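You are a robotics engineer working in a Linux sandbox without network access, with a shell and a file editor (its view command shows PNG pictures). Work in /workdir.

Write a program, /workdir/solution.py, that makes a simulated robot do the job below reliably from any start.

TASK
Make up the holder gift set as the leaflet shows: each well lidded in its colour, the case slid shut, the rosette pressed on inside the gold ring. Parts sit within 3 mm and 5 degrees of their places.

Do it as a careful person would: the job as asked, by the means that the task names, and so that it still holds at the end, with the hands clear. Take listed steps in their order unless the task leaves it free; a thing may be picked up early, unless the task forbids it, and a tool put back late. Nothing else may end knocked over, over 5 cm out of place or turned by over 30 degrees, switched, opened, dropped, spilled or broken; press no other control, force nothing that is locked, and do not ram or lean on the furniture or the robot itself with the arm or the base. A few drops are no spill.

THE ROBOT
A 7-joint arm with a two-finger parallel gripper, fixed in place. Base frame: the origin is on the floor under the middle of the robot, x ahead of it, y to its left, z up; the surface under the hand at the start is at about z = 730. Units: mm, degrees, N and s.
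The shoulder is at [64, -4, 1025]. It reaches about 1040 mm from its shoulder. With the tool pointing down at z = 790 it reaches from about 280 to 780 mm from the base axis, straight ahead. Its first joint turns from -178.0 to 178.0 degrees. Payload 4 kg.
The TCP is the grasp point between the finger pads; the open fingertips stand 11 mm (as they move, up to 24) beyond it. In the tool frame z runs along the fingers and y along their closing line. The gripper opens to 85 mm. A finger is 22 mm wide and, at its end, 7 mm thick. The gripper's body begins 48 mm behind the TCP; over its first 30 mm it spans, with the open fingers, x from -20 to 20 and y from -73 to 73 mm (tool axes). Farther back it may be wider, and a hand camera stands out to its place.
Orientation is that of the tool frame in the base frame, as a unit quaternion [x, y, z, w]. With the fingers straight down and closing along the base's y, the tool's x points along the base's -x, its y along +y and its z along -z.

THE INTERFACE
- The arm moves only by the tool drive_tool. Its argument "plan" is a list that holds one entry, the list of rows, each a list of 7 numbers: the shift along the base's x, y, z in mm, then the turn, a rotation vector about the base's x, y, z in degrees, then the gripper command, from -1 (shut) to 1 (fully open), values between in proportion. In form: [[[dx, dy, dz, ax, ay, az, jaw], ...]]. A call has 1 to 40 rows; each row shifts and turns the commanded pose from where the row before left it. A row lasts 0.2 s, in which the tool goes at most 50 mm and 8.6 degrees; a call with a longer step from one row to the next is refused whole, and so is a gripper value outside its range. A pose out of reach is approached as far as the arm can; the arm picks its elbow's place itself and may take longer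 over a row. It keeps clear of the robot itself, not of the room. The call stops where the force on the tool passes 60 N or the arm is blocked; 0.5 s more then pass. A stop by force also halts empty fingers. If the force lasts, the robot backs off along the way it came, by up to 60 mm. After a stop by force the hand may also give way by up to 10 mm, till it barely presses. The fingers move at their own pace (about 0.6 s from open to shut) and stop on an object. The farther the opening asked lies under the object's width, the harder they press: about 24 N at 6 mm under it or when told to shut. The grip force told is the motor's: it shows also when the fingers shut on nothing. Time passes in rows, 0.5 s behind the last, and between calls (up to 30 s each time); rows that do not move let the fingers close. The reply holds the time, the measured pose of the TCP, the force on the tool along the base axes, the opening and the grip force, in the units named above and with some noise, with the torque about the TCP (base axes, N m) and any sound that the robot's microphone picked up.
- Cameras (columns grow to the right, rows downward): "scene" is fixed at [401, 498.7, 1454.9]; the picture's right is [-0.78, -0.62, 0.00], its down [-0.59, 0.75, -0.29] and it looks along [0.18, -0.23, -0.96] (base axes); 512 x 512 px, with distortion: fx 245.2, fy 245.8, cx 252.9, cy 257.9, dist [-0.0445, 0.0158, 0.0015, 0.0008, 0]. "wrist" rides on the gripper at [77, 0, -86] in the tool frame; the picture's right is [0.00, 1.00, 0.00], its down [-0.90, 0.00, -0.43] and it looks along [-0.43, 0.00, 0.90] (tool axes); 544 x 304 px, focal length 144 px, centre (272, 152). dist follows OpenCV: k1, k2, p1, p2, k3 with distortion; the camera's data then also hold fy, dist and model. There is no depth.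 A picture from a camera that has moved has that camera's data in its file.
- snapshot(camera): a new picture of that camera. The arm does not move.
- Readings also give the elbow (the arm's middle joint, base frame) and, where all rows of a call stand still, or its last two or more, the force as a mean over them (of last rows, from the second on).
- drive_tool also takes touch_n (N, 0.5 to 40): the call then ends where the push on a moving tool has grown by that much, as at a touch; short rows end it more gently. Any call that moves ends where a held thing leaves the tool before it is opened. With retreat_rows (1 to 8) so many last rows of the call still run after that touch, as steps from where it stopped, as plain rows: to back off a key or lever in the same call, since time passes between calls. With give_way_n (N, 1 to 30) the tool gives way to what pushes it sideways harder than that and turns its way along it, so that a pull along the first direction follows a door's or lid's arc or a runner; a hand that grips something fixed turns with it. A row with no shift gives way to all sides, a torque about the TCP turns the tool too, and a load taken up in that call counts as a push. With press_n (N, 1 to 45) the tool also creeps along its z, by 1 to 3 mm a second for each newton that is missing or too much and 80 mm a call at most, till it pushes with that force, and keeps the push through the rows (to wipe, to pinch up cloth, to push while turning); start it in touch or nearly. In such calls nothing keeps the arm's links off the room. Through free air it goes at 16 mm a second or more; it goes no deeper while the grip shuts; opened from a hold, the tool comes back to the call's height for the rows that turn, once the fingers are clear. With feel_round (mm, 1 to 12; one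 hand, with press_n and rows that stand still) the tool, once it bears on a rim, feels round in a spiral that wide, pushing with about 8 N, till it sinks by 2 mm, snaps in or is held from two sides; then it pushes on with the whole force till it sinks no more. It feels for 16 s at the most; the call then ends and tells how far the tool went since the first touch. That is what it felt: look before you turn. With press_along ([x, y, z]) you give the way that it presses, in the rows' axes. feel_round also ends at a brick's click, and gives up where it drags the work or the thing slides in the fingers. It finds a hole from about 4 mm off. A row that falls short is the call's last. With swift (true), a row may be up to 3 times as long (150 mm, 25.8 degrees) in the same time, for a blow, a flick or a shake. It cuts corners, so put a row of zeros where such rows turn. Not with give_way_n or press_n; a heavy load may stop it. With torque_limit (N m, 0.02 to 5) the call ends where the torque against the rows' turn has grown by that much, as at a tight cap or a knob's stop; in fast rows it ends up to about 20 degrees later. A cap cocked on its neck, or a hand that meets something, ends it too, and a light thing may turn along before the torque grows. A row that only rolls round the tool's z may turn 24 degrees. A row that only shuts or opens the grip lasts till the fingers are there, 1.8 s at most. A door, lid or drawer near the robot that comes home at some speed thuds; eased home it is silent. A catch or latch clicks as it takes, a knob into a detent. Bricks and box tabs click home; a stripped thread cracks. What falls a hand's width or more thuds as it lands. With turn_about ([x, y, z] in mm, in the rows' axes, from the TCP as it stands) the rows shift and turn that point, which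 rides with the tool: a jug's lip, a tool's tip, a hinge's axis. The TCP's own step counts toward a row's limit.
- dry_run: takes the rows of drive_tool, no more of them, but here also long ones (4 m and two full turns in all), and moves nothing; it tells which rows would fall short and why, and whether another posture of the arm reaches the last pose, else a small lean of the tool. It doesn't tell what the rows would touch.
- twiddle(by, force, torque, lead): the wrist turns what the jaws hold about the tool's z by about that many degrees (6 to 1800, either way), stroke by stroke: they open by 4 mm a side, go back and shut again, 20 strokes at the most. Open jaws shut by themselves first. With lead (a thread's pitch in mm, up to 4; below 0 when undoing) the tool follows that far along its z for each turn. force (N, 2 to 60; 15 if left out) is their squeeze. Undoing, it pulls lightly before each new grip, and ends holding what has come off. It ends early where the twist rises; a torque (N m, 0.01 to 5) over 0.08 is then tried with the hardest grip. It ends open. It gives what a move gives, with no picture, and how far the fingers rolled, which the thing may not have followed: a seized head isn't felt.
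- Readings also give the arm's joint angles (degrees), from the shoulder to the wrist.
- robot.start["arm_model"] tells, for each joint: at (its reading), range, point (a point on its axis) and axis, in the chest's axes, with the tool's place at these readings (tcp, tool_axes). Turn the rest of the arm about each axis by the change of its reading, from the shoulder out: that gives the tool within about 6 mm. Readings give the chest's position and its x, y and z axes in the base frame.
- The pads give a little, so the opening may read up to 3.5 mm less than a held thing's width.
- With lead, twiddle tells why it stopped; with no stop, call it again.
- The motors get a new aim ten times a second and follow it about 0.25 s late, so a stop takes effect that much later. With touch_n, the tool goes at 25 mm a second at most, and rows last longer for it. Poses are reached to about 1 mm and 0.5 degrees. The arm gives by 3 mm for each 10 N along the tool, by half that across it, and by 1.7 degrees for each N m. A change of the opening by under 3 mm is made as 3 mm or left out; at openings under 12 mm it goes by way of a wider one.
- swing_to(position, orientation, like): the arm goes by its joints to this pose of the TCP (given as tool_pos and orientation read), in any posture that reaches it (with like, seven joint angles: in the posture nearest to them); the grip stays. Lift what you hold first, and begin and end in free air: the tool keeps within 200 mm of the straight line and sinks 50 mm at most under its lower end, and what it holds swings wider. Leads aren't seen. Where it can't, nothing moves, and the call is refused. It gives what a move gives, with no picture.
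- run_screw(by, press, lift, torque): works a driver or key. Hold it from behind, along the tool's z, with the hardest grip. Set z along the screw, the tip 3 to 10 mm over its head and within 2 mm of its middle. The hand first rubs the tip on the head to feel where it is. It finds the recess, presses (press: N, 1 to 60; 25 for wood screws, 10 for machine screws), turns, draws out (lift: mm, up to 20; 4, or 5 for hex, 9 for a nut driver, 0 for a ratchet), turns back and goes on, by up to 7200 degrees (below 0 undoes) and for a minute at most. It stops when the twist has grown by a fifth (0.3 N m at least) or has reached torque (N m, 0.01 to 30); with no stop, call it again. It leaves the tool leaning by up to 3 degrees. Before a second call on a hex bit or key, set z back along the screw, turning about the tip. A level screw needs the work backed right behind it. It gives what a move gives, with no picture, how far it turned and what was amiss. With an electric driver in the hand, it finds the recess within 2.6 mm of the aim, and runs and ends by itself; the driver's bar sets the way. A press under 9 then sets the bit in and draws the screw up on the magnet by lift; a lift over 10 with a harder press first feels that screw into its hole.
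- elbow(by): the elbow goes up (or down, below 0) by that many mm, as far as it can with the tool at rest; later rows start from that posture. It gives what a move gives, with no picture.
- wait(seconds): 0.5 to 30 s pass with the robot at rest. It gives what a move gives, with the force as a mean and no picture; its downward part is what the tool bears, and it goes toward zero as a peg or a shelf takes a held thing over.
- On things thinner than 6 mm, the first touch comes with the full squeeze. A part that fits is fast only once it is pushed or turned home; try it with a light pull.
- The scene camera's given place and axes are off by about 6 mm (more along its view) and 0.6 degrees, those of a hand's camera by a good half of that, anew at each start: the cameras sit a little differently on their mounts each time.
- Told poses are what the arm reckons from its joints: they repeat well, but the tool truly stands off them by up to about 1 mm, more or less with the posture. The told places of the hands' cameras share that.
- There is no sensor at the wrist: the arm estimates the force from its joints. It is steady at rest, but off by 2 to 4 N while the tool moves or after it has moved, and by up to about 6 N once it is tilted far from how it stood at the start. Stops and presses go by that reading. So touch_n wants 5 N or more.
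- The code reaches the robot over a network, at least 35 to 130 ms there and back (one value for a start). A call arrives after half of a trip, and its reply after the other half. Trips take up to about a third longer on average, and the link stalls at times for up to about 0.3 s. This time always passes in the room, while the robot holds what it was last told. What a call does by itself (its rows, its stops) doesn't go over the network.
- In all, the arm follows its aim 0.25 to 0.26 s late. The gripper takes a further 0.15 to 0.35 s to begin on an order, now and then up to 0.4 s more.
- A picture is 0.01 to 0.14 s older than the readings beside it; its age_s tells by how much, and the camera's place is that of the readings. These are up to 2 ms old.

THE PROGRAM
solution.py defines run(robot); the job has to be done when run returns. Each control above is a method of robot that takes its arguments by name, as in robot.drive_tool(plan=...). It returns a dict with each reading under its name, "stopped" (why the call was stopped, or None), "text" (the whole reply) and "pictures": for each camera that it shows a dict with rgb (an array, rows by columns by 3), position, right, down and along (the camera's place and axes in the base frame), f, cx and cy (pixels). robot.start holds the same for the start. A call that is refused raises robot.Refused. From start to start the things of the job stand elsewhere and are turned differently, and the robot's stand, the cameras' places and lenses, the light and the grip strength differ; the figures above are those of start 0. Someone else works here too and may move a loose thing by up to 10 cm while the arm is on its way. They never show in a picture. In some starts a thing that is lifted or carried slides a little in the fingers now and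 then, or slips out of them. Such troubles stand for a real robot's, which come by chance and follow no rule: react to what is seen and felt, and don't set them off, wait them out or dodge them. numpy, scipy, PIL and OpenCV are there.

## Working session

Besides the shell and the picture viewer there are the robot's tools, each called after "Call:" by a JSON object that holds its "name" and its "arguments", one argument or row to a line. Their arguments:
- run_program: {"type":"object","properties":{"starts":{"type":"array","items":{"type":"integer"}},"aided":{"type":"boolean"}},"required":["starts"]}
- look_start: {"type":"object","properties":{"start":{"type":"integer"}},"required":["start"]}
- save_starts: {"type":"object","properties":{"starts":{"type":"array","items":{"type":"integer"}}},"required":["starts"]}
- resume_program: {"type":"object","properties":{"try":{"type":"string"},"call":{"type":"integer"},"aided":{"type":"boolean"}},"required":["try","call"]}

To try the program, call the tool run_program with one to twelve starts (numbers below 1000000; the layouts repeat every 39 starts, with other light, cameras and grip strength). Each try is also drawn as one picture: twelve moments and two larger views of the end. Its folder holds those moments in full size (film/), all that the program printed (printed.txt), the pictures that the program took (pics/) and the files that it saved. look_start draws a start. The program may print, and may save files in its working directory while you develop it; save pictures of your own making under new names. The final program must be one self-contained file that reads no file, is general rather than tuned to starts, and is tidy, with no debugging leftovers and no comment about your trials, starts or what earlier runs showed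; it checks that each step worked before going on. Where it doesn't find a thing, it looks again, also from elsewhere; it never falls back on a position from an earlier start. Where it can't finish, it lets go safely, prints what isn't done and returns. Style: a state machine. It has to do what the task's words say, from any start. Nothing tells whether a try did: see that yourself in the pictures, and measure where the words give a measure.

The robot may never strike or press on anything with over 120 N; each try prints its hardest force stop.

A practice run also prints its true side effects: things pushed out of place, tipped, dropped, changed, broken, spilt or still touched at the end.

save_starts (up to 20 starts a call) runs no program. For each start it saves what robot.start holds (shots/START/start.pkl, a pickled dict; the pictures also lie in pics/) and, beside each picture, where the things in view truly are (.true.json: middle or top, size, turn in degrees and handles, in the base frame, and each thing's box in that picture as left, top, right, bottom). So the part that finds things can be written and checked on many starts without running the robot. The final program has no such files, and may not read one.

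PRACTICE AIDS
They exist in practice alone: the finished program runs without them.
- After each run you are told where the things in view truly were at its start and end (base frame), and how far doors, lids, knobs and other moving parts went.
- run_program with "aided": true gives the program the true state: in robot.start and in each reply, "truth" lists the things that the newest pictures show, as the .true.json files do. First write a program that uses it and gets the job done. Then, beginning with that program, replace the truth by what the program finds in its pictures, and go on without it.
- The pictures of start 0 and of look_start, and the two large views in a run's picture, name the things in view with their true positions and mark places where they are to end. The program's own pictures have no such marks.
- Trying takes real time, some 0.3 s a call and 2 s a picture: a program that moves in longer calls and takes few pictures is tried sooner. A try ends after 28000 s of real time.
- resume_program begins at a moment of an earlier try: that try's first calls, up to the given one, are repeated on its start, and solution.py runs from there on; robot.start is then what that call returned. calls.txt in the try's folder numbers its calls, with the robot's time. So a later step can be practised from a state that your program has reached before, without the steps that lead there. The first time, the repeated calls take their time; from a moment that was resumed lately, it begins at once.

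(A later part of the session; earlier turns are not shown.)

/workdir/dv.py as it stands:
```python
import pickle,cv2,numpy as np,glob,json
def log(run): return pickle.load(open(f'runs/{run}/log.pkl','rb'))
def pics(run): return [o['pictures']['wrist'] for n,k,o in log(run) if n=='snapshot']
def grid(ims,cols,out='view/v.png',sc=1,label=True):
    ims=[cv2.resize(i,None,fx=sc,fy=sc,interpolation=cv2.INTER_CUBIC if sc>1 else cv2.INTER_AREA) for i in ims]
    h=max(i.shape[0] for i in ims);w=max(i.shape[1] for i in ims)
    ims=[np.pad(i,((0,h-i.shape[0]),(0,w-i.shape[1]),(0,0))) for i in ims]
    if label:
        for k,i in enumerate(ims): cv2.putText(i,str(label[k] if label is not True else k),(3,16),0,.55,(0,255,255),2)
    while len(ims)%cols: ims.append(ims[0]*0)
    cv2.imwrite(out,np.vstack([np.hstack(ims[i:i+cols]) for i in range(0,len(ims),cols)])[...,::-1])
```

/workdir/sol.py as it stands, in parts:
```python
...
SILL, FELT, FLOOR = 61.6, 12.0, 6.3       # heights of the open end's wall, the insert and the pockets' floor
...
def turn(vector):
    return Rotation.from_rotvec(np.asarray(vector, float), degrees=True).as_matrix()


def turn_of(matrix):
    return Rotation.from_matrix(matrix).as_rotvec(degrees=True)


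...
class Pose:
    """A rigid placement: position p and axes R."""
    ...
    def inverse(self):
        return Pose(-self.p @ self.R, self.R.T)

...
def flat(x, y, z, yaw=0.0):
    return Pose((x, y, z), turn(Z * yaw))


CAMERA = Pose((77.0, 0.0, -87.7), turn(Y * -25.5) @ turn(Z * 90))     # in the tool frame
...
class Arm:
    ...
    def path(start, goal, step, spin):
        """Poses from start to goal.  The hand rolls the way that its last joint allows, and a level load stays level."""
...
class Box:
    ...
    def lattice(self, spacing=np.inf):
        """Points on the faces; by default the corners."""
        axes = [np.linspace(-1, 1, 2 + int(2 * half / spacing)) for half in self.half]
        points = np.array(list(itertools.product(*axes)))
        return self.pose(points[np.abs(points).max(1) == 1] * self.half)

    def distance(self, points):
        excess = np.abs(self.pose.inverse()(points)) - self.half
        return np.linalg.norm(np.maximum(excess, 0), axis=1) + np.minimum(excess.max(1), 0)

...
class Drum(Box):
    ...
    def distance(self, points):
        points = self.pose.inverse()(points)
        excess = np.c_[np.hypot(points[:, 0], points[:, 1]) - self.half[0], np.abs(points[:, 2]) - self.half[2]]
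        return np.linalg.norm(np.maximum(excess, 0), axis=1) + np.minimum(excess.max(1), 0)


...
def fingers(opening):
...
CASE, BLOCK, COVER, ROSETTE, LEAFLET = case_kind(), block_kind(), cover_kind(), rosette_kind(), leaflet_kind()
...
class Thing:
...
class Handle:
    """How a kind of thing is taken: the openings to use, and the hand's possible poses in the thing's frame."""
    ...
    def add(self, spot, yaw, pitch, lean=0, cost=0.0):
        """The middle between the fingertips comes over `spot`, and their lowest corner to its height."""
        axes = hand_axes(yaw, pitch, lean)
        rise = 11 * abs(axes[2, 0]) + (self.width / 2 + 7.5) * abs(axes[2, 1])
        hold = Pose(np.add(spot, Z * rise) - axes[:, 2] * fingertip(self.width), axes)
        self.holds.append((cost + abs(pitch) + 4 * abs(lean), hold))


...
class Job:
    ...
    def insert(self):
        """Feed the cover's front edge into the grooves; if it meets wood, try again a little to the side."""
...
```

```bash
            note("  entered", entered, arm.force)  # DEV
            self.check_grip()
            if entered:
                return self.slide
            arm.shift(case.R @ (X * 10), 4)
        raise GiveUp("the cover doesn't go into its grooves")

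    def slide(self):
        """Run the cover in until the grooves carry it."""
        arm, case = self.arm, self.bench.case.pose
        lip = np.array([LIP[0], 0, 0])
        for _ in range(4):
            at = case.inverse()(self.held(self.look(1)).pose(lip))
            note("  lip", at, arm.force)  # DEV
            arm.shift(case.R @ (0, np.clip(-at[1], -2, 2), np.clip(SHUT.p[2] + 0.5 - at[2], -3, 3)), 1)
            through = arm.shift(case.R @ (X * (LIP[0] + 100 - at[0])), 4, touch_n=10)
            self.check_grip()
            if through:
                break
        self.laden = False
        arm.grip(HANDLES[COVER].release)
        arm.shift(Z * 2)
        return self.shut

    def shut(self):
        """With the jaws open around the lip, push the cover home; then look whether it is."""
        arm, case = self.arm, self.bench.case.pose
        way = case.inverse()((arm.pose @ self.hold.inverse()).p)[0]
        if arm.shift(case.R @ (X * -way), 5, touch_n=10):
            arm.shift(case.R @ (X * -14), 1.5, touch_n=10)
        note("  home", case.inverse()((arm.pose @ self.hold.inverse()).p), arm.force)  # DEV
        arm.shift(case.R @ (X * 5))
        self.rise(30)
        arm.set_jaws(60)
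        view = self.look_from(0, 10, 250)
        shift = self.case_shift([view], [solid.placed(case @ SHUT) for solid in COVER.solids])
        cover = refine(Thing(COVER, shift @ case @ SHUT), [view], (4, 1, 1, 0.3, 0.3, 0.5), (4, 3, 2, 2), self.bench.case.solids)
        cover = match_fretwork(view, cover, 0)
        cover.pose = shift.inverse() @ cover.pose
        off = (case @ SHUT).inverse() @ cover.pose
        note("  result", cover.score, off.p, turn_of(off.R), *truth(cover))  # DEV
        if cover.score > 0.4 and np.abs(off.p).max() < 2:
            self.step.result = cover
            return self.choose
        raise GiveUp("NOT SHUT")

    # ---- states: the rosette

    def herd(self):
        """Push the rosette one stretch nearer to the table's edge, or go on to take it there."""
        arm, bench = self.arm, self.bench
        arm.set_jaws(60)
        view = self.look_at(self.target.pose.p, 190)
        if not self.sight_target(view):
            return self.choose
        along, inset, _ = bench.edge.inverse()(self.target.pose.p)
        if inset < 130:
            edge = refine(Thing(EDGE, bench.edge @ Pose(X * along)), [view], (0, 5, 0, 0, 0, 1), (5, 4, 3, 2), self.target.solids)
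            note("  edge", edge.score, *describe(bench.edge @ Pose(X * along), bench.edge @ Pose(X * along), edge.pose))  # DEV
            bench.edge = edge.pose if edge.score > 0.5 else bench.edge
            along, inset, _ = bench.edge.inverse()(self.target.pose.p)
        note("  inset", inset)  # DEV
        if inset < INSET + 3.5:
            self.target.pose = bench.edge @ flat(along, inset, 0)
            self.hold = self.plan(self.target)[1]
            if self.hold:
                return self.pinch
        hands = plan_herding(self.target, bench, bench.solids(self.target))
        if hands is None:
            raise GiveUp("the rosette can't be brought to the table's edge")
        way = hands[1].p - hands[0].p
        note("  push", bench.frame.R.T @ way, "tip", 180 - hands[0].tilt)  # DEV
        arm.set_jaws(FORK)
        self.travel(within_reach(hands[0].shifted(Z * 32)), TABLE + 100)
        if arm.move(hands[0], step=5, touch_n=5):
            arm.shift(way, 6, touch_n=8)
            self.target.pose = self.target.pose.shifted(way * (1 - 16 / np.linalg.norm(way)))
            arm.shift(way * -8 / np.linalg.norm(way))
        self.rise(30)
        return self.choose

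    def pinch(self):
        """Take the overhanging rosette, closing by steps until the squeeze is just enough."""
        arm, handle = self.arm, HANDLES[ROSETTE]
        hand = self.target.pose @ self.hold
        arm.set_jaws(handle.gape)
        self.travel(hand @ Pose(Z * -36), TABLE + 90)
        self.settle(hand @ Pose(Z * -30))
        if arm.shift(hand.p - arm.pose.p, 4, touch_n=5):
            asked = 44.5
            while asked > handle.width - 5:
                arm.grip(asked)
                note("  squeeze", asked, arm.opening, arm.squeeze)  # DEV
                if arm.squeeze > 2.6:
                    self.hold = self.target.pose.inverse() @ arm.pose
                    self.bench.forget(self.target)
                    self.laden = True
                    return self.stick
                if arm.squeeze > 1:
                    more = (3.6 - arm.squeeze) / 1.2
                    arm.grip(asked + 3.2)
                    asked -= more
                else:
                    asked -= 3.2
        arm.grip(handle.gape)
        self.go(hand @ Pose(Z * -40), step=8)
        return self.choose

    def stick(self):
        arm = self.arm
        self.rise(14)
        _, goal = plan_put(ROSETTE, self.hold, self.goals(), self.bench.solids())
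        self.go(arm.pose.shifted(self.bench.frame.R[:, 1] * 50), step=15)
        self.travel(goal.shifted(Z * 20) @ self.hold, TABLE + 115)
        view = self.look(1)
        note("  over", *truth(Thing(ROSETTE, view.hand @ self.hold.inverse())))  # DEV
        hand = goal @ self.hold
        self.settle(hand.shifted(Z * 7))
        self.lower(11, 5)
        note("  touch", arm.pose.p - hand.p, arm.force)  # DEV
        self.let_go()
        return self.press

    def press(self):
        arm, place = self.arm, self.place_of(self.step)
        arm.set_jaws(60)
        view = self.look_at(place.p, 215)
        rosette = centre_rosette(view, Thing(ROSETTE, place))
        note("  result", place.inverse()(rosette.pose.p), *truth(rosette), "| place", *truth(Thing(ROSETTE, place)))  # DEV
        arm.set_jaws(0)
        axes = arm.pose.R
        top = Pose(place(Z * ROSETTE_SIZE[1]) + Z * 11 * abs(axes[2, 0]) - axes[:, 2] * fingertip(0), axes)
        self.travel(top.shifted(Z * 15), TABLE + 125)
        self.settle(top.shifted(Z * 3))
        arm.press(12, 18)
        note("  pressed", arm.pose.p - top.p, arm.force)  # DEV
        self.rise(25)
        arm.set_jaws(60)
        view = self.look_at(place.p, 215)
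        rosette = centre_rosette(view, Thing(ROSETTE, place))
        note("  result", place.inverse()(rosette.pose.p), *truth(rosette), "| place", *truth(Thing(ROSETTE, place)))  # DEV
        self.step.result = rosette
        return self.choose

    def finish(self):
        """Leave nothing in the fingers, and the hand well above the table."""
        if self.laden:
            self.arm.shift(Z * (TABLE - self.arm.pose.p[2]), 5, touch_n=6)
            self.let_go()
        self.rise(max(0, TABLE + 220 - self.arm.pose.p[2]))


SLIPS = [(0, 0), (4, 0), (0, 9), (0, -9), (4, 9), (4, -9), (8, 0)]
GOOD_HOLD = {BLOCK: 0.75, COVER: 0.62, **dict.fromkeys(LIDS.values(), 0.35)}


def run(robot):
    Job(robot).run()
E
python3 build.py dev.py && python3 -c "import sol" && cat t2.py | head -30
```

```text
from t1 import *
import pickle,os
def prep(run):
    f=f'runs/{run}/cal.pkl'
    P=list(truth(run))
    eye=Eye()
    if not os.path.exists(f):
        v=View(P[0][0],eye,85); eye.grey=v.table_colour(P[0][0]['rgb'].astype(np.float32))
        ct=[t for t in P[0][1] if t['name'].startswith('pres')][0]
        case,m=calibrate(Thing(CASE,flat(*ct['centre'][:2],730,-45)),[View(p,eye,85) for p,_ in P[1:5]])
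        pickle.dump((eye.grey,m,case.pose.p,case.pose.R),open(f,'wb'))
    eye.grey,eye.mount,p,R=pickle.load(open(f,'rb'))
    return eye,Thing(CASE,Pose(p,R)),[(View(p,eye,85),t) for p,t in P]
def near(T,name,p):
    c=[(gap(np.array(t['centre']),p),i) for i,t in enumerate(T) if name in t['name']]
    if not c: return 999,None
    d,i=min(c); return d,T[i]
if __name__=='__main__':
  import sys
  which=sys.argv[1]
  good=[];bad=[];t0=time.time()
  for run in RUNS:
    eye,case,VS=prep(run)
    allT=[t for _,T in VS for t in T]
    for k,(v,T) in enumerate(VS):
        if which=='block':
            for c in search(v,BLOCK,v.camera.p,420,TABLE,2.0,8,0.3):
                r=refine(c,[v],(5,5,0,0,0,5),(3,2,2),case.solids); d,t=near(allT,'block',r.pose.p)
                (good if d<5 else bad).append((c.score,r.score,d,wrap(r.pose.yaw-t['yaw'],180),gap(v.camera.p,r.pose.p),int(run[9:]),k))
        if which=='cover':
```

Call:
{"name": "run_program", "arguments": {
  "starts": [13,0],
  "aided": true
}}

```text
start 13: the program ran to its end; ended at 152 s after 89 calls; force stops 0; side effects: none; picture: runs/038_start13/film.png
truly, at the start (base frame, mm): waxed holder block middle [264.0, 434.0, 746.0], turned 52.0 degrees; waxed holder block middle [296.0, 343.0, 746.0], turned 52.0 degrees; waxed holder block middle [386.0, 642.0, 746.0], turned 79.0 degrees; knobbed lid middle [355.0, 283.0, 743.0], turned -148.0 degrees; knobbed lid middle [388.0, 449.0, 743.0], turned 42.0 degrees; knobbed lid middle [485.0, 211.0, 743.0], turned -70.0 degrees; knobbed lid middle [186.0, 514.0, 743.0], turned 50.0 degrees; knobbed lid middle [469.0, 571.0, 743.0], turned 27.0 degrees; knobbed lid middle [753.0, 253.0, 743.0], turned -7.0 degrees; sliding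 fretwork lid middle [612.0, 33.0, 752.0], turned -45.0 degrees; stick-on rosette middle [335.0, 498.0, 740.0], turned -45.0 degrees; wooden collar middle [100.0, 554.0, 754.0], turned -49.0 degrees; presentation case middle [525.0, 356.0, 766.0], turned -45.0 degrees; narrow ribbon reel middle [59.0, 595.0, 763.0], turned 130.0 degrees
truly, at the end (base frame, mm): waxed holder block middle [525.0, 356.0, 752.0], turned 45.0 degrees; waxed holder block middle [476.0, 406.0, 752.0], turned 45.0 degrees; waxed holder block middle [576.0, 307.0, 752.0], turned 45.0 degrees; knobbed lid middle [491.0, 421.0, 776.0], turned -148.0 degrees; knobbed lid middle [388.0, 449.0, 743.0], turned 42.0 degrees; knobbed lid middle [485.0, 211.0, 743.0], turned -70.0 degrees; knobbed lid middle [186.0, 514.0, 743.0], turned 50.0 degrees; knobbed lid middle [469.0, 571.0, 743.0], turned 27.0 degrees; knobbed lid middle [753.0, 253.0, 743.0], turned -7.0 degrees; sliding fretwork lid middle [612.0, 33.0, 752.0], turned -45.0 degrees; stick-on rosette middle [335.0, 498.0, 740.0], turned -45.0 degrees; presentation case middle [525.0, 356.0, 766.0], turned -45.0 degrees; leaflet middle [739.0, 529.0, 863.0], turned -48.0 degrees
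Stopped: NOT SEATED
Not done: red lid on the far well of block 1
Not done: yellow lid on the far well of block 2
Not done: green lid on the far well of block 3
Not done: yellow lid on the near well of block 1
Not done: green lid on the near well of block 2
Not done: red lid on the near well of block 3
Not done: case slid shut
Not done: rosette pressed on

start 0: the program ran to its end; ended at 73 s after 36 calls; force stops 0; side effects: none; picture: runs/038_start0/film.png
truly, at the start (base frame, mm): waxed holder block middle [269.0, 385.0, 746.0], turned 146.0 degrees; waxed holder block middle [337.0, 441.0, 746.0], turned -63.0 degrees; waxed holder block middle [385.0, 333.0, 746.0], turned 45.0 degrees; knobbed lid middle [370.0, 225.0, 743.0], turned -47.0 degrees; knobbed lid middle [425.0, 268.0, 743.0], turned -69.0 degrees; knobbed lid middle [493.0, 178.0, 743.0], turned -51.0 degrees; knobbed lid middle [346.0, 550.0, 743.0], turned 76.0 degrees; knobbed lid middle [490.0, 302.0, 743.0], turned 153.0 degrees; knobbed lid middle [532.0, 249.0, 743.0], turned -58.0 degrees; sliding fretwork lid middle [681.0, 110.0, 747.0], turned -176.0 degrees; stick-on rosette middle [212.0, 541.0, 740.0], turned 119.0 degrees; presentation case middle [561.0, 391.0, 766.0], turned -45.0 degrees
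truly, at the end (base frame, mm): waxed holder block middle [269.0, 385.0, 746.0], turned 146.0 degrees; waxed holder block middle [337.0, 441.0, 746.0], turned -63.0 degrees; waxed holder block middle [510.0, 442.0, 756.0], turned 45.0 degrees; knobbed lid middle [370.0, 225.0, 743.0], turned -47.0 degrees; knobbed lid middle [425.0, 268.0, 743.0], turned -69.0 degrees; knobbed lid middle [493.0, 178.0, 743.0], turned -51.0 degrees; knobbed lid middle [346.0, 550.0, 743.0], turned 76.0 degrees; knobbed lid middle [490.0, 302.0, 743.0], turned 153.0 degrees; knobbed lid middle [532.0, 249.0, 743.0], turned -58.0 degrees; sliding fretwork lid middle [681.0, 110.0, 747.0], turned -176.0 degrees; stick-on rosette middle [212.0, 541.0, 740.0], turned 119.0 degrees; presentation case middle [561.0, 391.0, 766.0], turned -45.0 degrees; leaflet middle [832.0, 474.0, 863.0], turned -30.0 degrees
Stopped: NOT SEATED
Not done: block in pocket 1
Not done: block in pocket 2
Not done: block in pocket 3
Not done: red lid on the far well of block 1
Not done: yellow lid on the far well of block 2
Not done: green lid on the far well of block 3
Not done: yellow lid on the near well of block 1
Not done: green lid on the near well of block 2
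Not done: red lid on the near well of block 3
Not done: case slid shut
Not done: rosette pressed on
```

```bash
cd /workdir && grep -v '== ' runs/038_start13/notes.txt | cut -c1-230; echo; grep -v '== ' runs/038_start0/notes.txt | cut -c1-230
```

```text
[11] case [526.31, 356.69, 730.0] -45.08 0.71 [1.262, -6.508, 5.138, 0.058, -0.171, 0.016] ERR [0.4 1.4 0.5] yaw -0.1 tilt 0
[17] edge -276.00 [('green lid', 74.0, -130.0), ('red lid', 234.0, 89.0), ('cover', 284.0, -166.0), ('red lid', -70.0, -173.0), ('yellow lid', -352.0, -128.0), ('yellow lid', -164.0, -32.0), ('block', -154.0, -172.0), ('block', -2
[18] block in pocket 1 cost 55.68 tip 10.00 lean -10.00 roll -1.19
[19]   seen block 0.94 [-153.4 -171.9    0. ] ERR [-0.5  0.8  0.3] yaw -0.0 tilt 0
[21]   down [-0.4 -0.5  0.2] [-0.3 -2.4  0.2]
[22]   grip 47.20 26.10 [-0.3 -2.2  0.3]
[24]   held block 0.79 2 [-0.3  1.  -0.6] [ 0.2 -0.4  0.2] 47.20 ERR [-0.4  0.8  0.1] yaw -0.1 tilt 0
[26]   held block 0.87 2 [ 0.6  0.  -0.8] [-0.   0.5 -0.1] 47.20 ERR [0.4 1.6 0.4] yaw 0.2 tilt 0
[26]   case 0.73 [ 0.3 -1.1 -0.6] [0. 0. 0.]
[29]   touch [-0.2  0.2  1.7] [-0.4 -1.   2.1]
[35]   case 0.52 [0.1 0.3 0. ] [0.  0.  0.1]
[35]   result 0.98 [-0.3  0.9  0. ] [ 0.2  0.3 -0.4] ERR [-0.5  2.   0.6] yaw -0.5 tilt 0
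[36] block in pocket 2 cost 2.25 tip 0.00 lean 0.00 roll -13.47
[37]   seen block 1.00 [-240.5 -130.4    0. ] ERR [-0.6  0.7  0.3] yaw -0.3 tilt 0
[39]   down [0.6 0.3 0.4] [-0.3 -1.2  2.2]
[40]   grip 44.80 25.60 [-0.2 -1.4  2.2]
[42]   held block 0.89 2 [-0.2  0.1 -0.3] [0.2 0.1 0.1] 44.80 ERR [-0.4  0.1  0.1] yaw -0.5 tilt 0
[44]   held block 0.88 2 [ 0.4  0.  -0.7] [ 0.   0.1 -0.1] 44.80 ERR [-0.3  0.9  0.7] yaw -0.6 tilt 0
[44]   case 0.56 [-0.1 -0.4 -0.2] [0. 0. 0.]
[47]   touch [0.2 0.2 0.9] [-1.  -3.1  8. ]
[53]   case 0.53 [-0.2 -0.4 -0.2] [0. 0. 0.]
[53]   result 1.00 [0.1 0.5 0.5] [ 0.   0.1 -0. ] ERR [-0.1  1.5  1.1] yaw -0.1 tilt 0
[54] block in pocket 3 cost 15.60 tip 5.00 lean 0.00 roll 16.02
[55]   seen block 1.00 [-301.9  103.4    0. ] ERR [-0.8  1.2  0.3] yaw -0.1 tilt 0
[57]   down [-0.3 -0.3 -0.8] [1.  0.7 0.7]
[58]   grip 44.80 25.90 [0.2 0.  0.9]
[60]   held block 0.97 2 [-1.2 -0.4 -0. ] [ 0.1 -0.6 -0.1] 44.80 ERR [-0.2  1.6  0.5] yaw 0.0 tilt 0
[62]   held block 0.91 2 [ 0.4  0.  -0.6] [-0.   0.2  0.1] 44.80 ERR [-0.8  1.2  0.7] yaw -0.2 tilt 0
[62]   case 0.59 [-0.1 -0.3  0.4] [0. 0. 0.]
[64]   touch [ 0.9 -0.1  0.5] [-1.4 -3.   5.9]
[70]   case 0.47 [-0.2 -0.1 -0.1] [0. 0. 0.]
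[70]   result 1.00 [ 0.8 -0.1  0.4] [ 0.5  0.  -0.2] ERR [0.1 0.7 1. ] yaw -0.2 tilt 0
[71] red lid on the far well of block 1 cost 8.45 tip 0.00 lean 0.00 roll 0.47
[72]   seen red lid 1.00 [ -69.4 -172.9    0. ] ERR [-0.6  0.5 -0.2] yaw -0.0 tilt 0
[74]   down [ 0.5  0.  -0.3] [-0.9  0.   1. ]
[75]   grip 14.00 25.80 [-1.4 -0.2  1.1]
[77]   held red lid 0.47 2 [-1.2  0.   0.2] [ 0.1 -1.8  0. ] 14.00 ERR [-0.1  0.2 -0.8] yaw 0.0 tilt 1
[79]   held red lid 0.37 5 [-0.4  0.1  1.6] [ 0.2 -3.9 -0. ] 14.00 ERR [-0.1 -0.8 -2.7] yaw -0.0 tilt 2
[79]   case 0.48 [ 0.4 -0.2  0.6] [0.  0.  0.1]
[82]   touch [ 0.2 -0.2  1.4] [ 0.5 -1.3  2. ]
[88]   case 0.54 [-0.  0. -0.] [0. 0. 0.]
[88]   result 0.72 [0.1 3.2 0.6] [ 5.   0.7 -0. ] ERR [-0.2  2.9 -0.3] yaw 0.0 tilt 13

[11] case [559.97, 391.36, 730.0] -44.93 0.76 [2.212, -2.284, 6.16, 0.486, 0.114, 0.023] ERR [-1.  -0.5  0.5] yaw 0.1 tilt 0
[17] edge -276.00 [('red lid', 80.0, -121.0), ('green lid', 103.0, -198.0), ('cover', 284.0, -110.0), ('red lid', -17.0, -252.0), ('yellow lid', -265.0, -39.0), ('yellow lid', -9.0, -183.0), ('block', -202.0, -210.0), ('block', -1
[18] block in pocket 1 cost 55.48 tip 10.00 lean -10.00 roll 1.11
[19]   seen block 0.97 [ -83.9 -165.8    0. ] ERR [-1.2 -0.9  0.3] yaw -0.3 tilt 0
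[21]   down [-0.4 -0.3  0.2] [-0.4  0.1  1. ]
[22]   grip 47.30 24.00 [-0.3  0.2  1.6]
[24]   held block 0.84 2 [ 0.7  1.1 -0.5] [0.3 0.1 0.3] 47.30 ERR [-0.7 -1.1  0.8] yaw 0.2 tilt 0
[26]   held block 0.86 2 [ 0.2  0.1 -0.2] [ 0.   0.2 -0. ] 47.30 ERR [-0.1 -0.6  0.5] yaw 0.3 tilt 0
[26]   case 0.60 [-0.1 -0.1 -0.6] [0. 0. 0.]
[29]   touch [ 0.2 -0.1  1.6] [-1.  -0.8  1.4]
[35]   case 0.59 [ 0.3 -0.2  0.1] [0. 0. 0.]
[35]   result 0.99 [-0.3  4.7  3.9] [9.6 0.  0.1] ERR [-1.  -0.9  0.3] yaw 0.1 tilt 10
```

```bash
cd /workdir && cat > tr.py <<'E'
import sys
from dv import *
from sol import *
np.set_printoptions(suppress=True,precision=1,linewidth=200)
def show(run,a,b,key):
    L=log(run)
    c=[t for n,k,o in L for t in (o.get('truth') or []) if 'case' in t['name']][0]
    I=flat(*c['centre'][:2],730,-45).inverse()
    for i in range(a,min(b+1,len(L))):
        n,k,o=L[i]
        s=f'{i} {n[:5]} '
        if 'tool_pos' in o:
            p=I(o['tool_pos']); s+=f"{p} op {o['gripper_width']} g {o['grasp_force']} F {I.R@o['wrist_force']} {(o['stopped'] or '')[:45]} n={len(k['plan'][0]) if 'plan' in k else ''}"
        ts=[t for t in (o.get('truth') or []) if key in t['name']]
        if ts:
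            t=min(ts,key=lambda t:np.linalg.norm(I(t['centre'])-p)); s+=f" | {I(t['centre'])} yaw {t['yaw']+45:.0f} tilt {t['tilt']} {t['foot_top_z']}"
        print(s)
if __name__=='__main__': show(sys.argv[1],int(sys.argv[2]),int(sys.argv[3]),sys.argv[4])
E
python3 tr.py 038_start0 25 35 block; python3 tr.py 038_start13 78 88 knob; python3 - <<'E'
from dv import *
ims=[]
for run,ks in (('038_start0',(26,33,35)),('038_start13',(79,86,88))):
    L=log(run)
    ims+=[L[i][2]['pictures']['wrist']['rgb'][20:250,150:390] for i in ks]
grid(ims,3,sc=1.8)
E
```

```text
25 drive [-68.   -1.1  63.5] op 47.3 g 23.8 F [-1.3 -0.8  0.7]  n=11 | [-70.7   0.   42. ] yaw 90 tilt 0 [756.0, 789.0]
26 snaps  | [-70.7   0.   42. ] yaw 90 tilt 0 [756.0, 789.0]
27 drive [-67.2  -1.3  52.9] op 47.3 g 23.4 F [-1.5 -0.5  0.9]  n=2 | [-69.3   0.   31. ] yaw 90 tilt 0 [745.0, 778.0]
28 drive [-69.2  -1.8  53. ] op 47.3 g 23.3 F [-1.  -0.3  1. ]  n=1 | [-72.1   0.   31. ] yaw 90 tilt 0 [745.0, 778.0]
29 drive [-68.5  -1.9  44.7] op 44.7 g 23.2 F [-0.1 -1.3  1.4] stopped in row 14: the force on the tool chan n=14 | [-71.4  -0.7  26. ] yaw 90 tilt 9 [736.0, 776.0]
30 drive [-69.7  -1.8  44.4] op 51.9 g 0.0 F [-0.7 -1.3  0.6]  n=4 | [-72.1   0.   26. ] yaw 90 tilt 10 [736.0, 776.0]
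31 drive [-69.7  -1.1  72.4] op 51.9 g 0.0 F [-1.8 -1.8  1.4]  n=6 | [-72.1   0.   26. ] yaw 90 tilt 10 [736.0, 776.0]
32 drive [-110.7  -59.1  127.4] op 60.0 g 0.0 F [-0.8 -0.6  0.6]  n=5 | [-72.1   0.   26. ] yaw 90 tilt 10 [736.0, 776.0]
33 snaps  | [-72.1   0.   26. ] yaw 90 tilt 10 [736.0, 776.0]
34 drive [-30.  -56.6 126.6] op 60.0 g 0.1 F [-1.8 -0.6  1.7]  n=7 | [-72.1   0.   26. ] yaw 90 tilt 10 [736.0, 776.0]
35 snaps  | [-72.1   0.   26. ] yaw 90 tilt 10 [736.0, 776.0]
78 drive [-69.9  23.9  90. ] op 14.0 g 26.1 F [ 0.5 -2.1  1.4]  n=15 | [-70.   23.3  66. ] yaw -103 tilt 2 [783.0, 810.0]
79 snaps  | [-70.   23.3  67. ] yaw -103 tilt 2 [783.0, 810.0]
80 drive [-69.4  21.8  81.8] op 14.0 g 26.2 F [ 1.1 -0.4  0.3]  n=2 | [-69.3  22.6  58. ] yaw -104 tilt 5 [773.0, 803.0]
81 drive [-69.7  22.3  80.1] op 14.0 g 26.6 F [ 1.6 -0.7  1.6]  n=1 | [-70.   23.3  57. ] yaw -104 tilt 5 [771.0, 802.0]
82 drive [-69.7  22.4  72.6] op 14.0 g 26.2 F [ 1.3 -0.6  2. ] stopped in row 14: the force on the tool chan n=14 | [-70.   23.3  49. ] yaw -104 tilt 8 [763.0, 795.0]
83 drive [-69.7  22.6  72.6] op 24.0 g 0.0 F [ 0.8 -1.2  3.1]  n=4 | [-70.   21.9  46. ] yaw -103 tilt 13 [758.0, 795.0]
84 drive [-70.   22.3 101. ] op 24.0 g 0.0 F [ 0.4 -0.6 -1.6]  n=6 | [-70.   21.9  46. ] yaw -103 tilt 13 [758.0, 795.0]
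85 drive [-111.   -56.   126.8] op 60.0 g 0.0 F [0.4 1.2 1.3]  n=7 | [-70.   21.9  46. ] yaw -103 tilt 13 [758.0, 795.0]
86 snaps  | [-70.   21.9  46. ] yaw -103 tilt 13 [758.0, 795.0]
87 drive [-29.9 -55.5 128. ] op 60.0 g 0.0 F [ 1.6 -2.   2.6]  n=7 | [-70.   21.9  46. ] yaw -103 tilt 13 [758.0, 795.0]
88 snaps  | [-70.   21.9  46. ] yaw -103 tilt 13 [758.0, 795.0]
```

View /workdir/view/v.png

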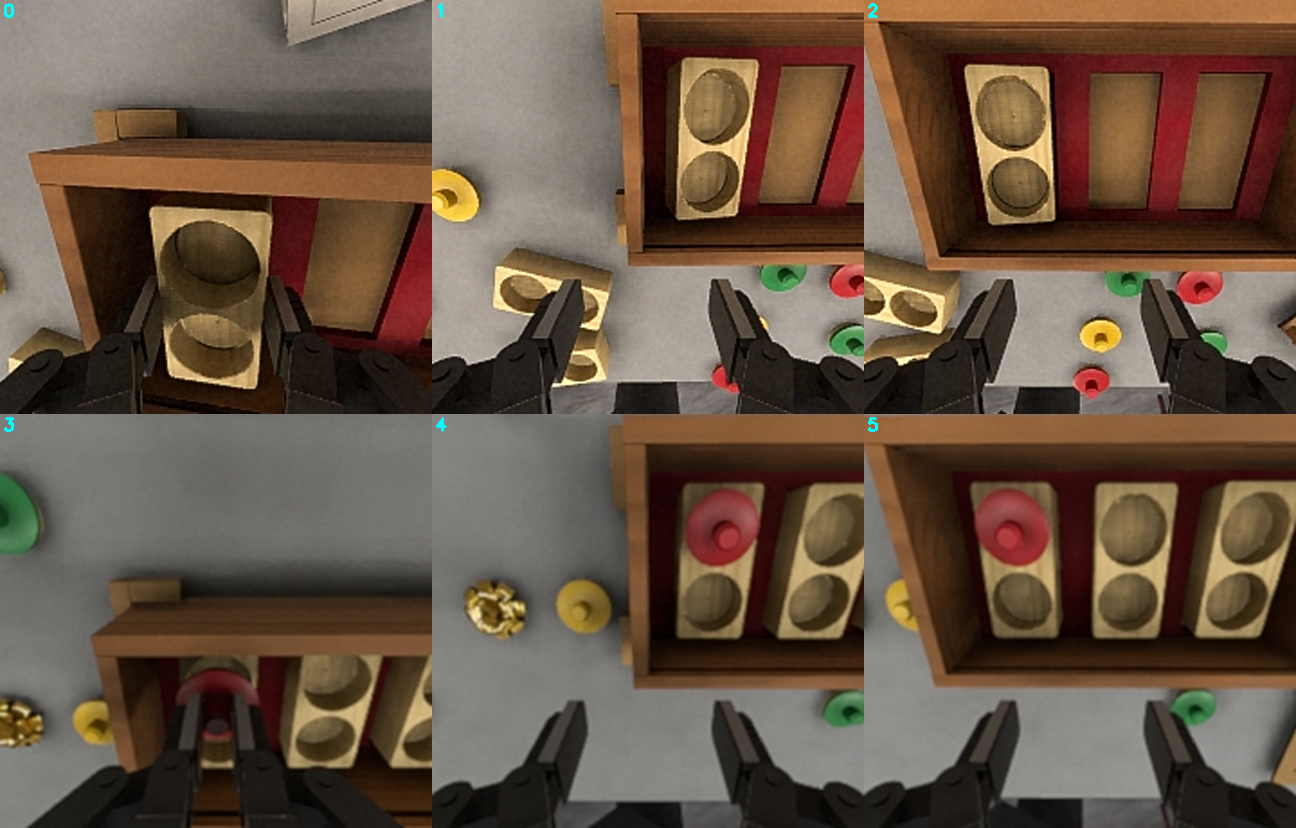

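```bash
cd /workdir && cat > t10.py <<'E'
from dv import *
from sol import *
import sys
np.set_printoptions(suppress=True,precision=2,linewidth=200)
L=log(sys.argv[1]); a,b=int(sys.argv[2]),int(sys.argv[3])
cmd=None; T=turn(Z*45)
for i,(n,k,o) in enumerate(L):
    if n=='snapshot':
        p=o['pictures']['wrist']; axes=np.array([p["right"], p["down"], p["along"]], float).T
        h=Pose(p['position'],Rotation.from_matrix(axes).as_matrix())@CAMERA.inverse()
        if a<=i<=b: print(i,'   snap-cmd',T@(h.p-cmd.p),T@turn_of(h.R@cmd.R.T))
        continue
    m=Pose(o['tool_pos'],Rotation.from_quat(o['orientation']).as_matrix())
    if n!='drive_tool': cmd=m; continue
    rows=np.array(k['plan'][0]); 
    for r in rows: cmd=Pose(cmd.p+r[:3],turn(r[3:6])@cmd.R)
    if a<=i<=b: print(i,'n',len(rows),'sum',(T@rows[:,:3].sum(0)).round(1),'rot',round(np.linalg.norm(rows[:,3:6].sum(0)),1),'meas-cmd',T@(m.p-cmd.p),T@turn_of(m.R@cmd.R.T),'STOP' if o['stopped'] else '')
    if o['stopped']: cmd=m
E
python3 t10.py 038_start13 18 70
```

```text
18 n 9 sum [ 141.5   -8.2 -159.2] rot 19.9 meas-cmd [ 0.35  1.73 -0.56] [-0.14  0.14 -0.31] 
19    snap-cmd [-0.3   1.72 -1.09] [-0.01  0.18 -0.27]
20 n 2 sum [ -5.6  -1.4 -37.4] rot 0.3 meas-cmd [ 0.67  1.72 -0.64] [-0.17 -0.05 -0.08] 
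21 n 9 sum [ -6.5  -0.7 -32. ] rot 0.3 meas-cmd [ 0.73  1.05 -0.48] [-0.12  0.13 -0.38] 
22 n 4 sum [0. 0. 0.] rot 0.0 meas-cmd [ 0.73  1.05 -0.28] [-0.11  0.13 -0.28] 
23 n 6 sum [ 0.  0. 25.] rot 0.0 meas-cmd [ 0.02  1.19 -0.58] [-0.12  0.13 -0.38] 
24    snap-cmd [-0.3   1.21 -1.15] [ 0.06  0.08 -0.31]
25 n 15 sum [ 83.4 171.4   1.5] rot 7.0 meas-cmd [-0.15  1.56 -0.23] [ 0.04 -0.07 -0.03] 
26    snap-cmd [-0.38  1.37 -1.11] [ 0.14 -0.01  0.05]
27 n 2 sum [  0.2  -1.7 -11.4] rot 0.7 meas-cmd [ 0.98  1.07 -1.06] [ 0.    0.18 -0.19] 
28 n 1 sum [-1.4  0.3 -0. ] rot 0.0 meas-cmd [ 0.78  1.34 -0.21] [ 0.    0.18 -0.19] 
29 n 14 sum [  0.   0. -14.] rot 0.0 meas-cmd [0.71 1.12 4.69] [ 0.28 -0.06 -0.21] STOP
30 n 4 sum [0. 0. 0.] rot 0.0 meas-cmd [ 0.07  0.07 -0.1 ] [-0.18  0.46  0.06] 
31 n 6 sum [ 0.  0. 28.] rot 0.0 meas-cmd [0.07 0.35 0.5 ] [-0.14  0.56  0.06] 
32 n 5 sum [-42.6 -55.4  54.6] rot 10.6 meas-cmd [-0.49 -0.49  0.  ] [-0.34  0.39 -0.23] 
33    snap-cmd [-0.76 -0.06 -0.31] [-0.28  0.4  -0.18]
34 n 7 sum [80.8  0.3  0.8] rot 0.3 meas-cmd [-0.15  0.04 -0.51] [-0.29  0.39  0.08] 
35    snap-cmd [-0.03  0.41 -0.77] [-0.1   0.36  0.06]
36 n 11 sum [-211.5  -73.8  -14. ] rot 6.6 meas-cmd [-1.16 -0.45 -0.33] [-0.5  -0.01 -0.12] 
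37    snap-cmd [-1.42 -0.3  -0.79] [-0.43  0.05 -0.08]
38 n 2 sum [  1.7   0.9 -38. ] rot 0.4 meas-cmd [-0.37 -0.56 -0.55] [-0.36 -0.1  -0.15] 
39 n 9 sum [ -1.1   0.3 -32.2] rot 0.2 meas-cmd [-0.17  0.04 -0.11] [-0.25  0.22 -0.23] 
40 n 4 sum [0. 0. 0.] rot 0.0 meas-cmd [-0.09 -0.03 -0.11] [-0.25  0.22 -0.23] 
41 n 6 sum [ 0.  0. 25.] rot 0.0 meas-cmd [-0.66  0.25  0.09] [-0.25  0.22 -0.23] 
42    snap-cmd [-0.81  0.28 -0.61] [-0.17  0.22 -0.23]
43 n 14 sum [241.2 130.    1.5] rot 6.6 meas-cmd [-0.43  0.28 -0.38] [-0.09  0.18  0.21] 
44    snap-cmd [-0.82  0.08 -1.17] [-0.1   0.29  0.15]
45 n 2 sum [ -0.1  -0.6 -10.3] rot 0.4 meas-cmd [-0.23  0.05 -0.74] [-0.07  0.31  0.1 ] 
46 n 1 sum [-0.6  0.  -0.4] rot 0.0 meas-cmd [-0.42 -0.46 -0.51] [-0.03  0.42  0.1 ] 
47 n 14 sum [  0.   0. -14.] rot 0.0 meas-cmd [-0.21  0.31  4.19] [-0.07  0.31  0.1 ] 
48 n 4 sum [0. 0. 0.] rot 0.0 meas-cmd [-0.21  0.17  4.19] [-0.07  0.31  0.1 ] 
49 n 6 sum [ 0.  0. 28.] rot 0.0 meas-cmd [-0.56 -0.04 -0.01] [-0.07  0.31  0.1 ] 
50 n 5 sum [-39.7 -56.9  54.2] rot 0.1 meas-cmd [-0.37 -0.23 -0.41] [-0.03  0.42  0.1 ] 
51    snap-cmd [-0.51  0.03 -1.01] [0.   0.44 0.07]
52 n 7 sum [80.  -0.2  1. ] rot 0.2 meas-cmd [-0.28 -0.33 -0.61] [-0.06  0.59  0.07] 
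53    snap-cmd [-0.69 -0.49 -1.05] [0.03 0.61 0.03]
54 n 19 sum [-337.3  155.3  -14.6] rot 34.3 meas-cmd [-0.19  0.71  0.22] [-0.56 -0.    0.08] 
55    snap-cmd [-0.57  1.14 -0.42] [-0.34  0.05  0.05]
56 n 2 sum [ -1.7   0.5 -38.5] rot 0.5 meas-cmd [-0.59  0.77 -0.2 ] [-0.52  0.1   0.08] 
57 n 9 sum [ -1.5   2.7 -32.1] rot 0.2 meas-cmd [-0.62  0.35 -1.  ] [-0.72  0.04  0.1 ] 
58 n 4 sum [0. 0. 0.] rot 0.0 meas-cmd [-0.47  0.64 -0.2 ] [-0.24  0.22  0.09] 
59 n 6 sum [ 0.  0. 25.] rot 0.0 meas-cmd [-0.9   0.64 -0.3 ] [-0.24  0.22  0.09] 
60    snap-cmd [-1.05  1.05 -0.71] [-0.19  0.25  0.02]
61 n 22 sum [ 371.4 -103.7    1.1] rot 34.1 meas-cmd [-0.71 -0.37 -0.71] [-0.04  0.33  0.04] 
62    snap-cmd [-0.98 -0.14 -1.2 ] [-0.04  0.32  0.02]
63 n 2 sum [-0.2  0.6 -9.7] rot 0.2 meas-cmd [-0.82 -0.68 -1.08] [-0.13  0.3  -0.11] 
64 n 14 sum [  0.   0. -14.] rot 0.0 meas-cmd [-0.26  0.46  3.32] [ 0.12  0.32 -0.11] 
65 n 4 sum [0. 0. 0.] rot 0.0 meas-cmd [-0.26  0.31  3.32] [ 0.12  0.32 -0.11] 
66 n 6 sum [ 0.  0. 28.] rot 0.0 meas-cmd [-0.96 -0.25  0.12] [ 0.12  0.32 -0.11] 
67 n 5 sum [-40.1 -55.1  53.7] rot 5.3 meas-cmd [-0.31 -0.06  0.42] [-0.14  0.29  0.11] 
68    snap-cmd [-0.58  0.27 -0.11] [-0.08  0.36  0.11]
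69 n 7 sum [79.6 -0.6  0.2] rot 0.3 meas-cmd [-0.02 -0.29 -0.71] [-0.51  0.54  0.32] 
70    snap-cmd [-0.45 -0.02 -1.01] [-0.38  0.47  0.36]
```

```bash
cd /workdir && python3 - <<'E'
from sol import *
case=Thing(CASE,flat(0,0,0))
import itertools
for x in (-70.1,70.1):
  for op in (45,50):
    print('pocket',x,'opening',op)
    for tip in (16,19,21,23,25):
        row=[]
        for lean in (0,4,6,8,10):
            best=-99
            for s in (-1,1):
                H=Handle(45,62,52); H.add(Z*tip,0,0,s*lean)
                hand=flat(x,0,FLOOR,90)@H.holds[0][1]
                pts=hand(np.concatenate([l.lattice(2) for l in fingers(op)]))
                best=max(best,min(b.distance(pts).min() for b in case.solids))
            row.append(round(float(best),1))
        print(' lowest tip',tip,row,'high tip at 10deg',round(tip+52.5*np.sin(np.radians(10)),1))
E
python3 - <<'E'
import sys; sys.path.insert(0,'/workdir')
import os; os.chdir('/workdir')
from dv import *
from sol import *
np.set_printoptions(suppress=True,precision=2)
for run in ('038_start13','038_start0','007_start11','007_start17','007_start29'):
    L=log(run); D=[];R=[]
    for (n0,k0,o0),(n,k,o) in zip(L,L[1:]):
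        if n=='snapshot' and 'tool_pos' in o0:
            p=o['pictures']['wrist']; axes=np.array([p["right"], p["down"], p["along"]], float).T
            m=Pose(o0['tool_pos'],Rotation.from_quat(o0['orientation']).as_matrix())
            rel=m.inverse()@Pose(p['position'],Rotation.from_matrix(axes).as_matrix())
            D.append(rel.p); R.append(turn_of(rel.R@CAMERA.R.T))
    print(run,len(D),np.mean(D,0),np.std(D,0),np.mean(R,0),np.std(R,0),p['f'])
print([k for k in o if k!='pictures'])
E
```

```text
pocket -70.1 opening 45
 lowest tip 16 [-3.9, 0.2, 3.1, 6.1, 9.0] high tip at 10deg 25.1
 lowest tip 19 [-2.1, 2.3, 5.3, 8.2, 11.0] high tip at 10deg 28.1
 lowest tip 21 [-1.2, 3.9, 6.8, 9.6, 12.4] high tip at 10deg 30.1
 lowest tip 23 [-0.2, 5.4, 8.3, 11.0, 13.4] high tip at 10deg 32.1
 lowest tip 25 [1.4, 6.9, 9.7, 12.5, 13.4] high tip at 10deg 34.1
pocket -70.1 opening 50
 lowest tip 16 [-4.3, -0.1, 2.4, 5.2, 8.1] high tip at 10deg 25.1
 lowest tip 19 [-2.7, 1.7, 4.5, 7.4, 10.2] high tip at 10deg 28.1
 lowest tip 21 [-1.6, 3.0, 6.0, 8.8, 11.0] high tip at 10deg 30.1
 lowest tip 23 [-0.7, 4.6, 7.4, 10.2, 11.0] high tip at 10deg 32.1
 lowest tip 25 [0.4, 6.1, 8.9, 10.8, 11.0] high tip at 10deg 34.1
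pocket 70.1 opening 45
 lowest tip 16 [3.1, 8.7, 11.5, 13.2, 13.4] high tip at 10deg 25.1
 lowest tip 19 [5.5, 11.0, 13.1, 13.2, 13.4] high tip at 10deg 28.1
 lowest tip 21 [7.1, 12.6, 13.1, 13.2, 13.4] high tip at 10deg 30.1
 lowest tip 23 [8.8, 13.0, 13.1, 13.2, 13.4] high tip at 10deg 32.1
 lowest tip 25 [10.3, 13.0, 13.1, 13.2, 13.4] high tip at 10deg 34.1
pocket 70.1 opening 50
 lowest tip 16 [2.4, 7.9, 10.7, 10.8, 11.0] high tip at 10deg 25.1
 lowest tip 19 [4.8, 10.2, 10.7, 10.8, 11.0] high tip at 10deg 28.1
 lowest tip 21 [6.3, 10.5, 10.7, 10.8, 11.0] high tip at 10deg 30.1
 lowest tip 23 [7.9, 10.5, 10.7, 10.8, 11.0] high tip at 10deg 32.1
 lowest tip 25 [9.5, 10.5, 10.7, 10.8, 11.0] high tip at 10deg 34.1
038_start13 28 [ 77.14  -0.22 -87.26] [0.28 0.2  0.19] [ 0.01  0.08 -0.  ] [0.05 0.06 0.05] 143.6
038_start0 13 [ 76.76  -0.38 -87.83] [0.35 0.35 0.14] [ 0.01 -0.04 -0.  ] [0.03 0.05 0.03] 143.6
007_start11 10 [ 77.41   0.39 -87.5 ] [0.5  0.25 0.43] [0.15 0.07 0.  ] [0.11 0.07 0.05] 143.6
007_start17 10 [ 77.43   0.45 -87.45] [0.38 0.37 0.19] [-0.02  0.01 -0.03] [0.05 0.03 0.04] 143.6
007_start29 10 [ 77.15  -0.51 -87.91] [0.34 0.28 0.35] [0.   0.05 0.03] [0.04 0.05 0.05] 143.6
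['stopped', 'text', 'taken', 'truth']
```

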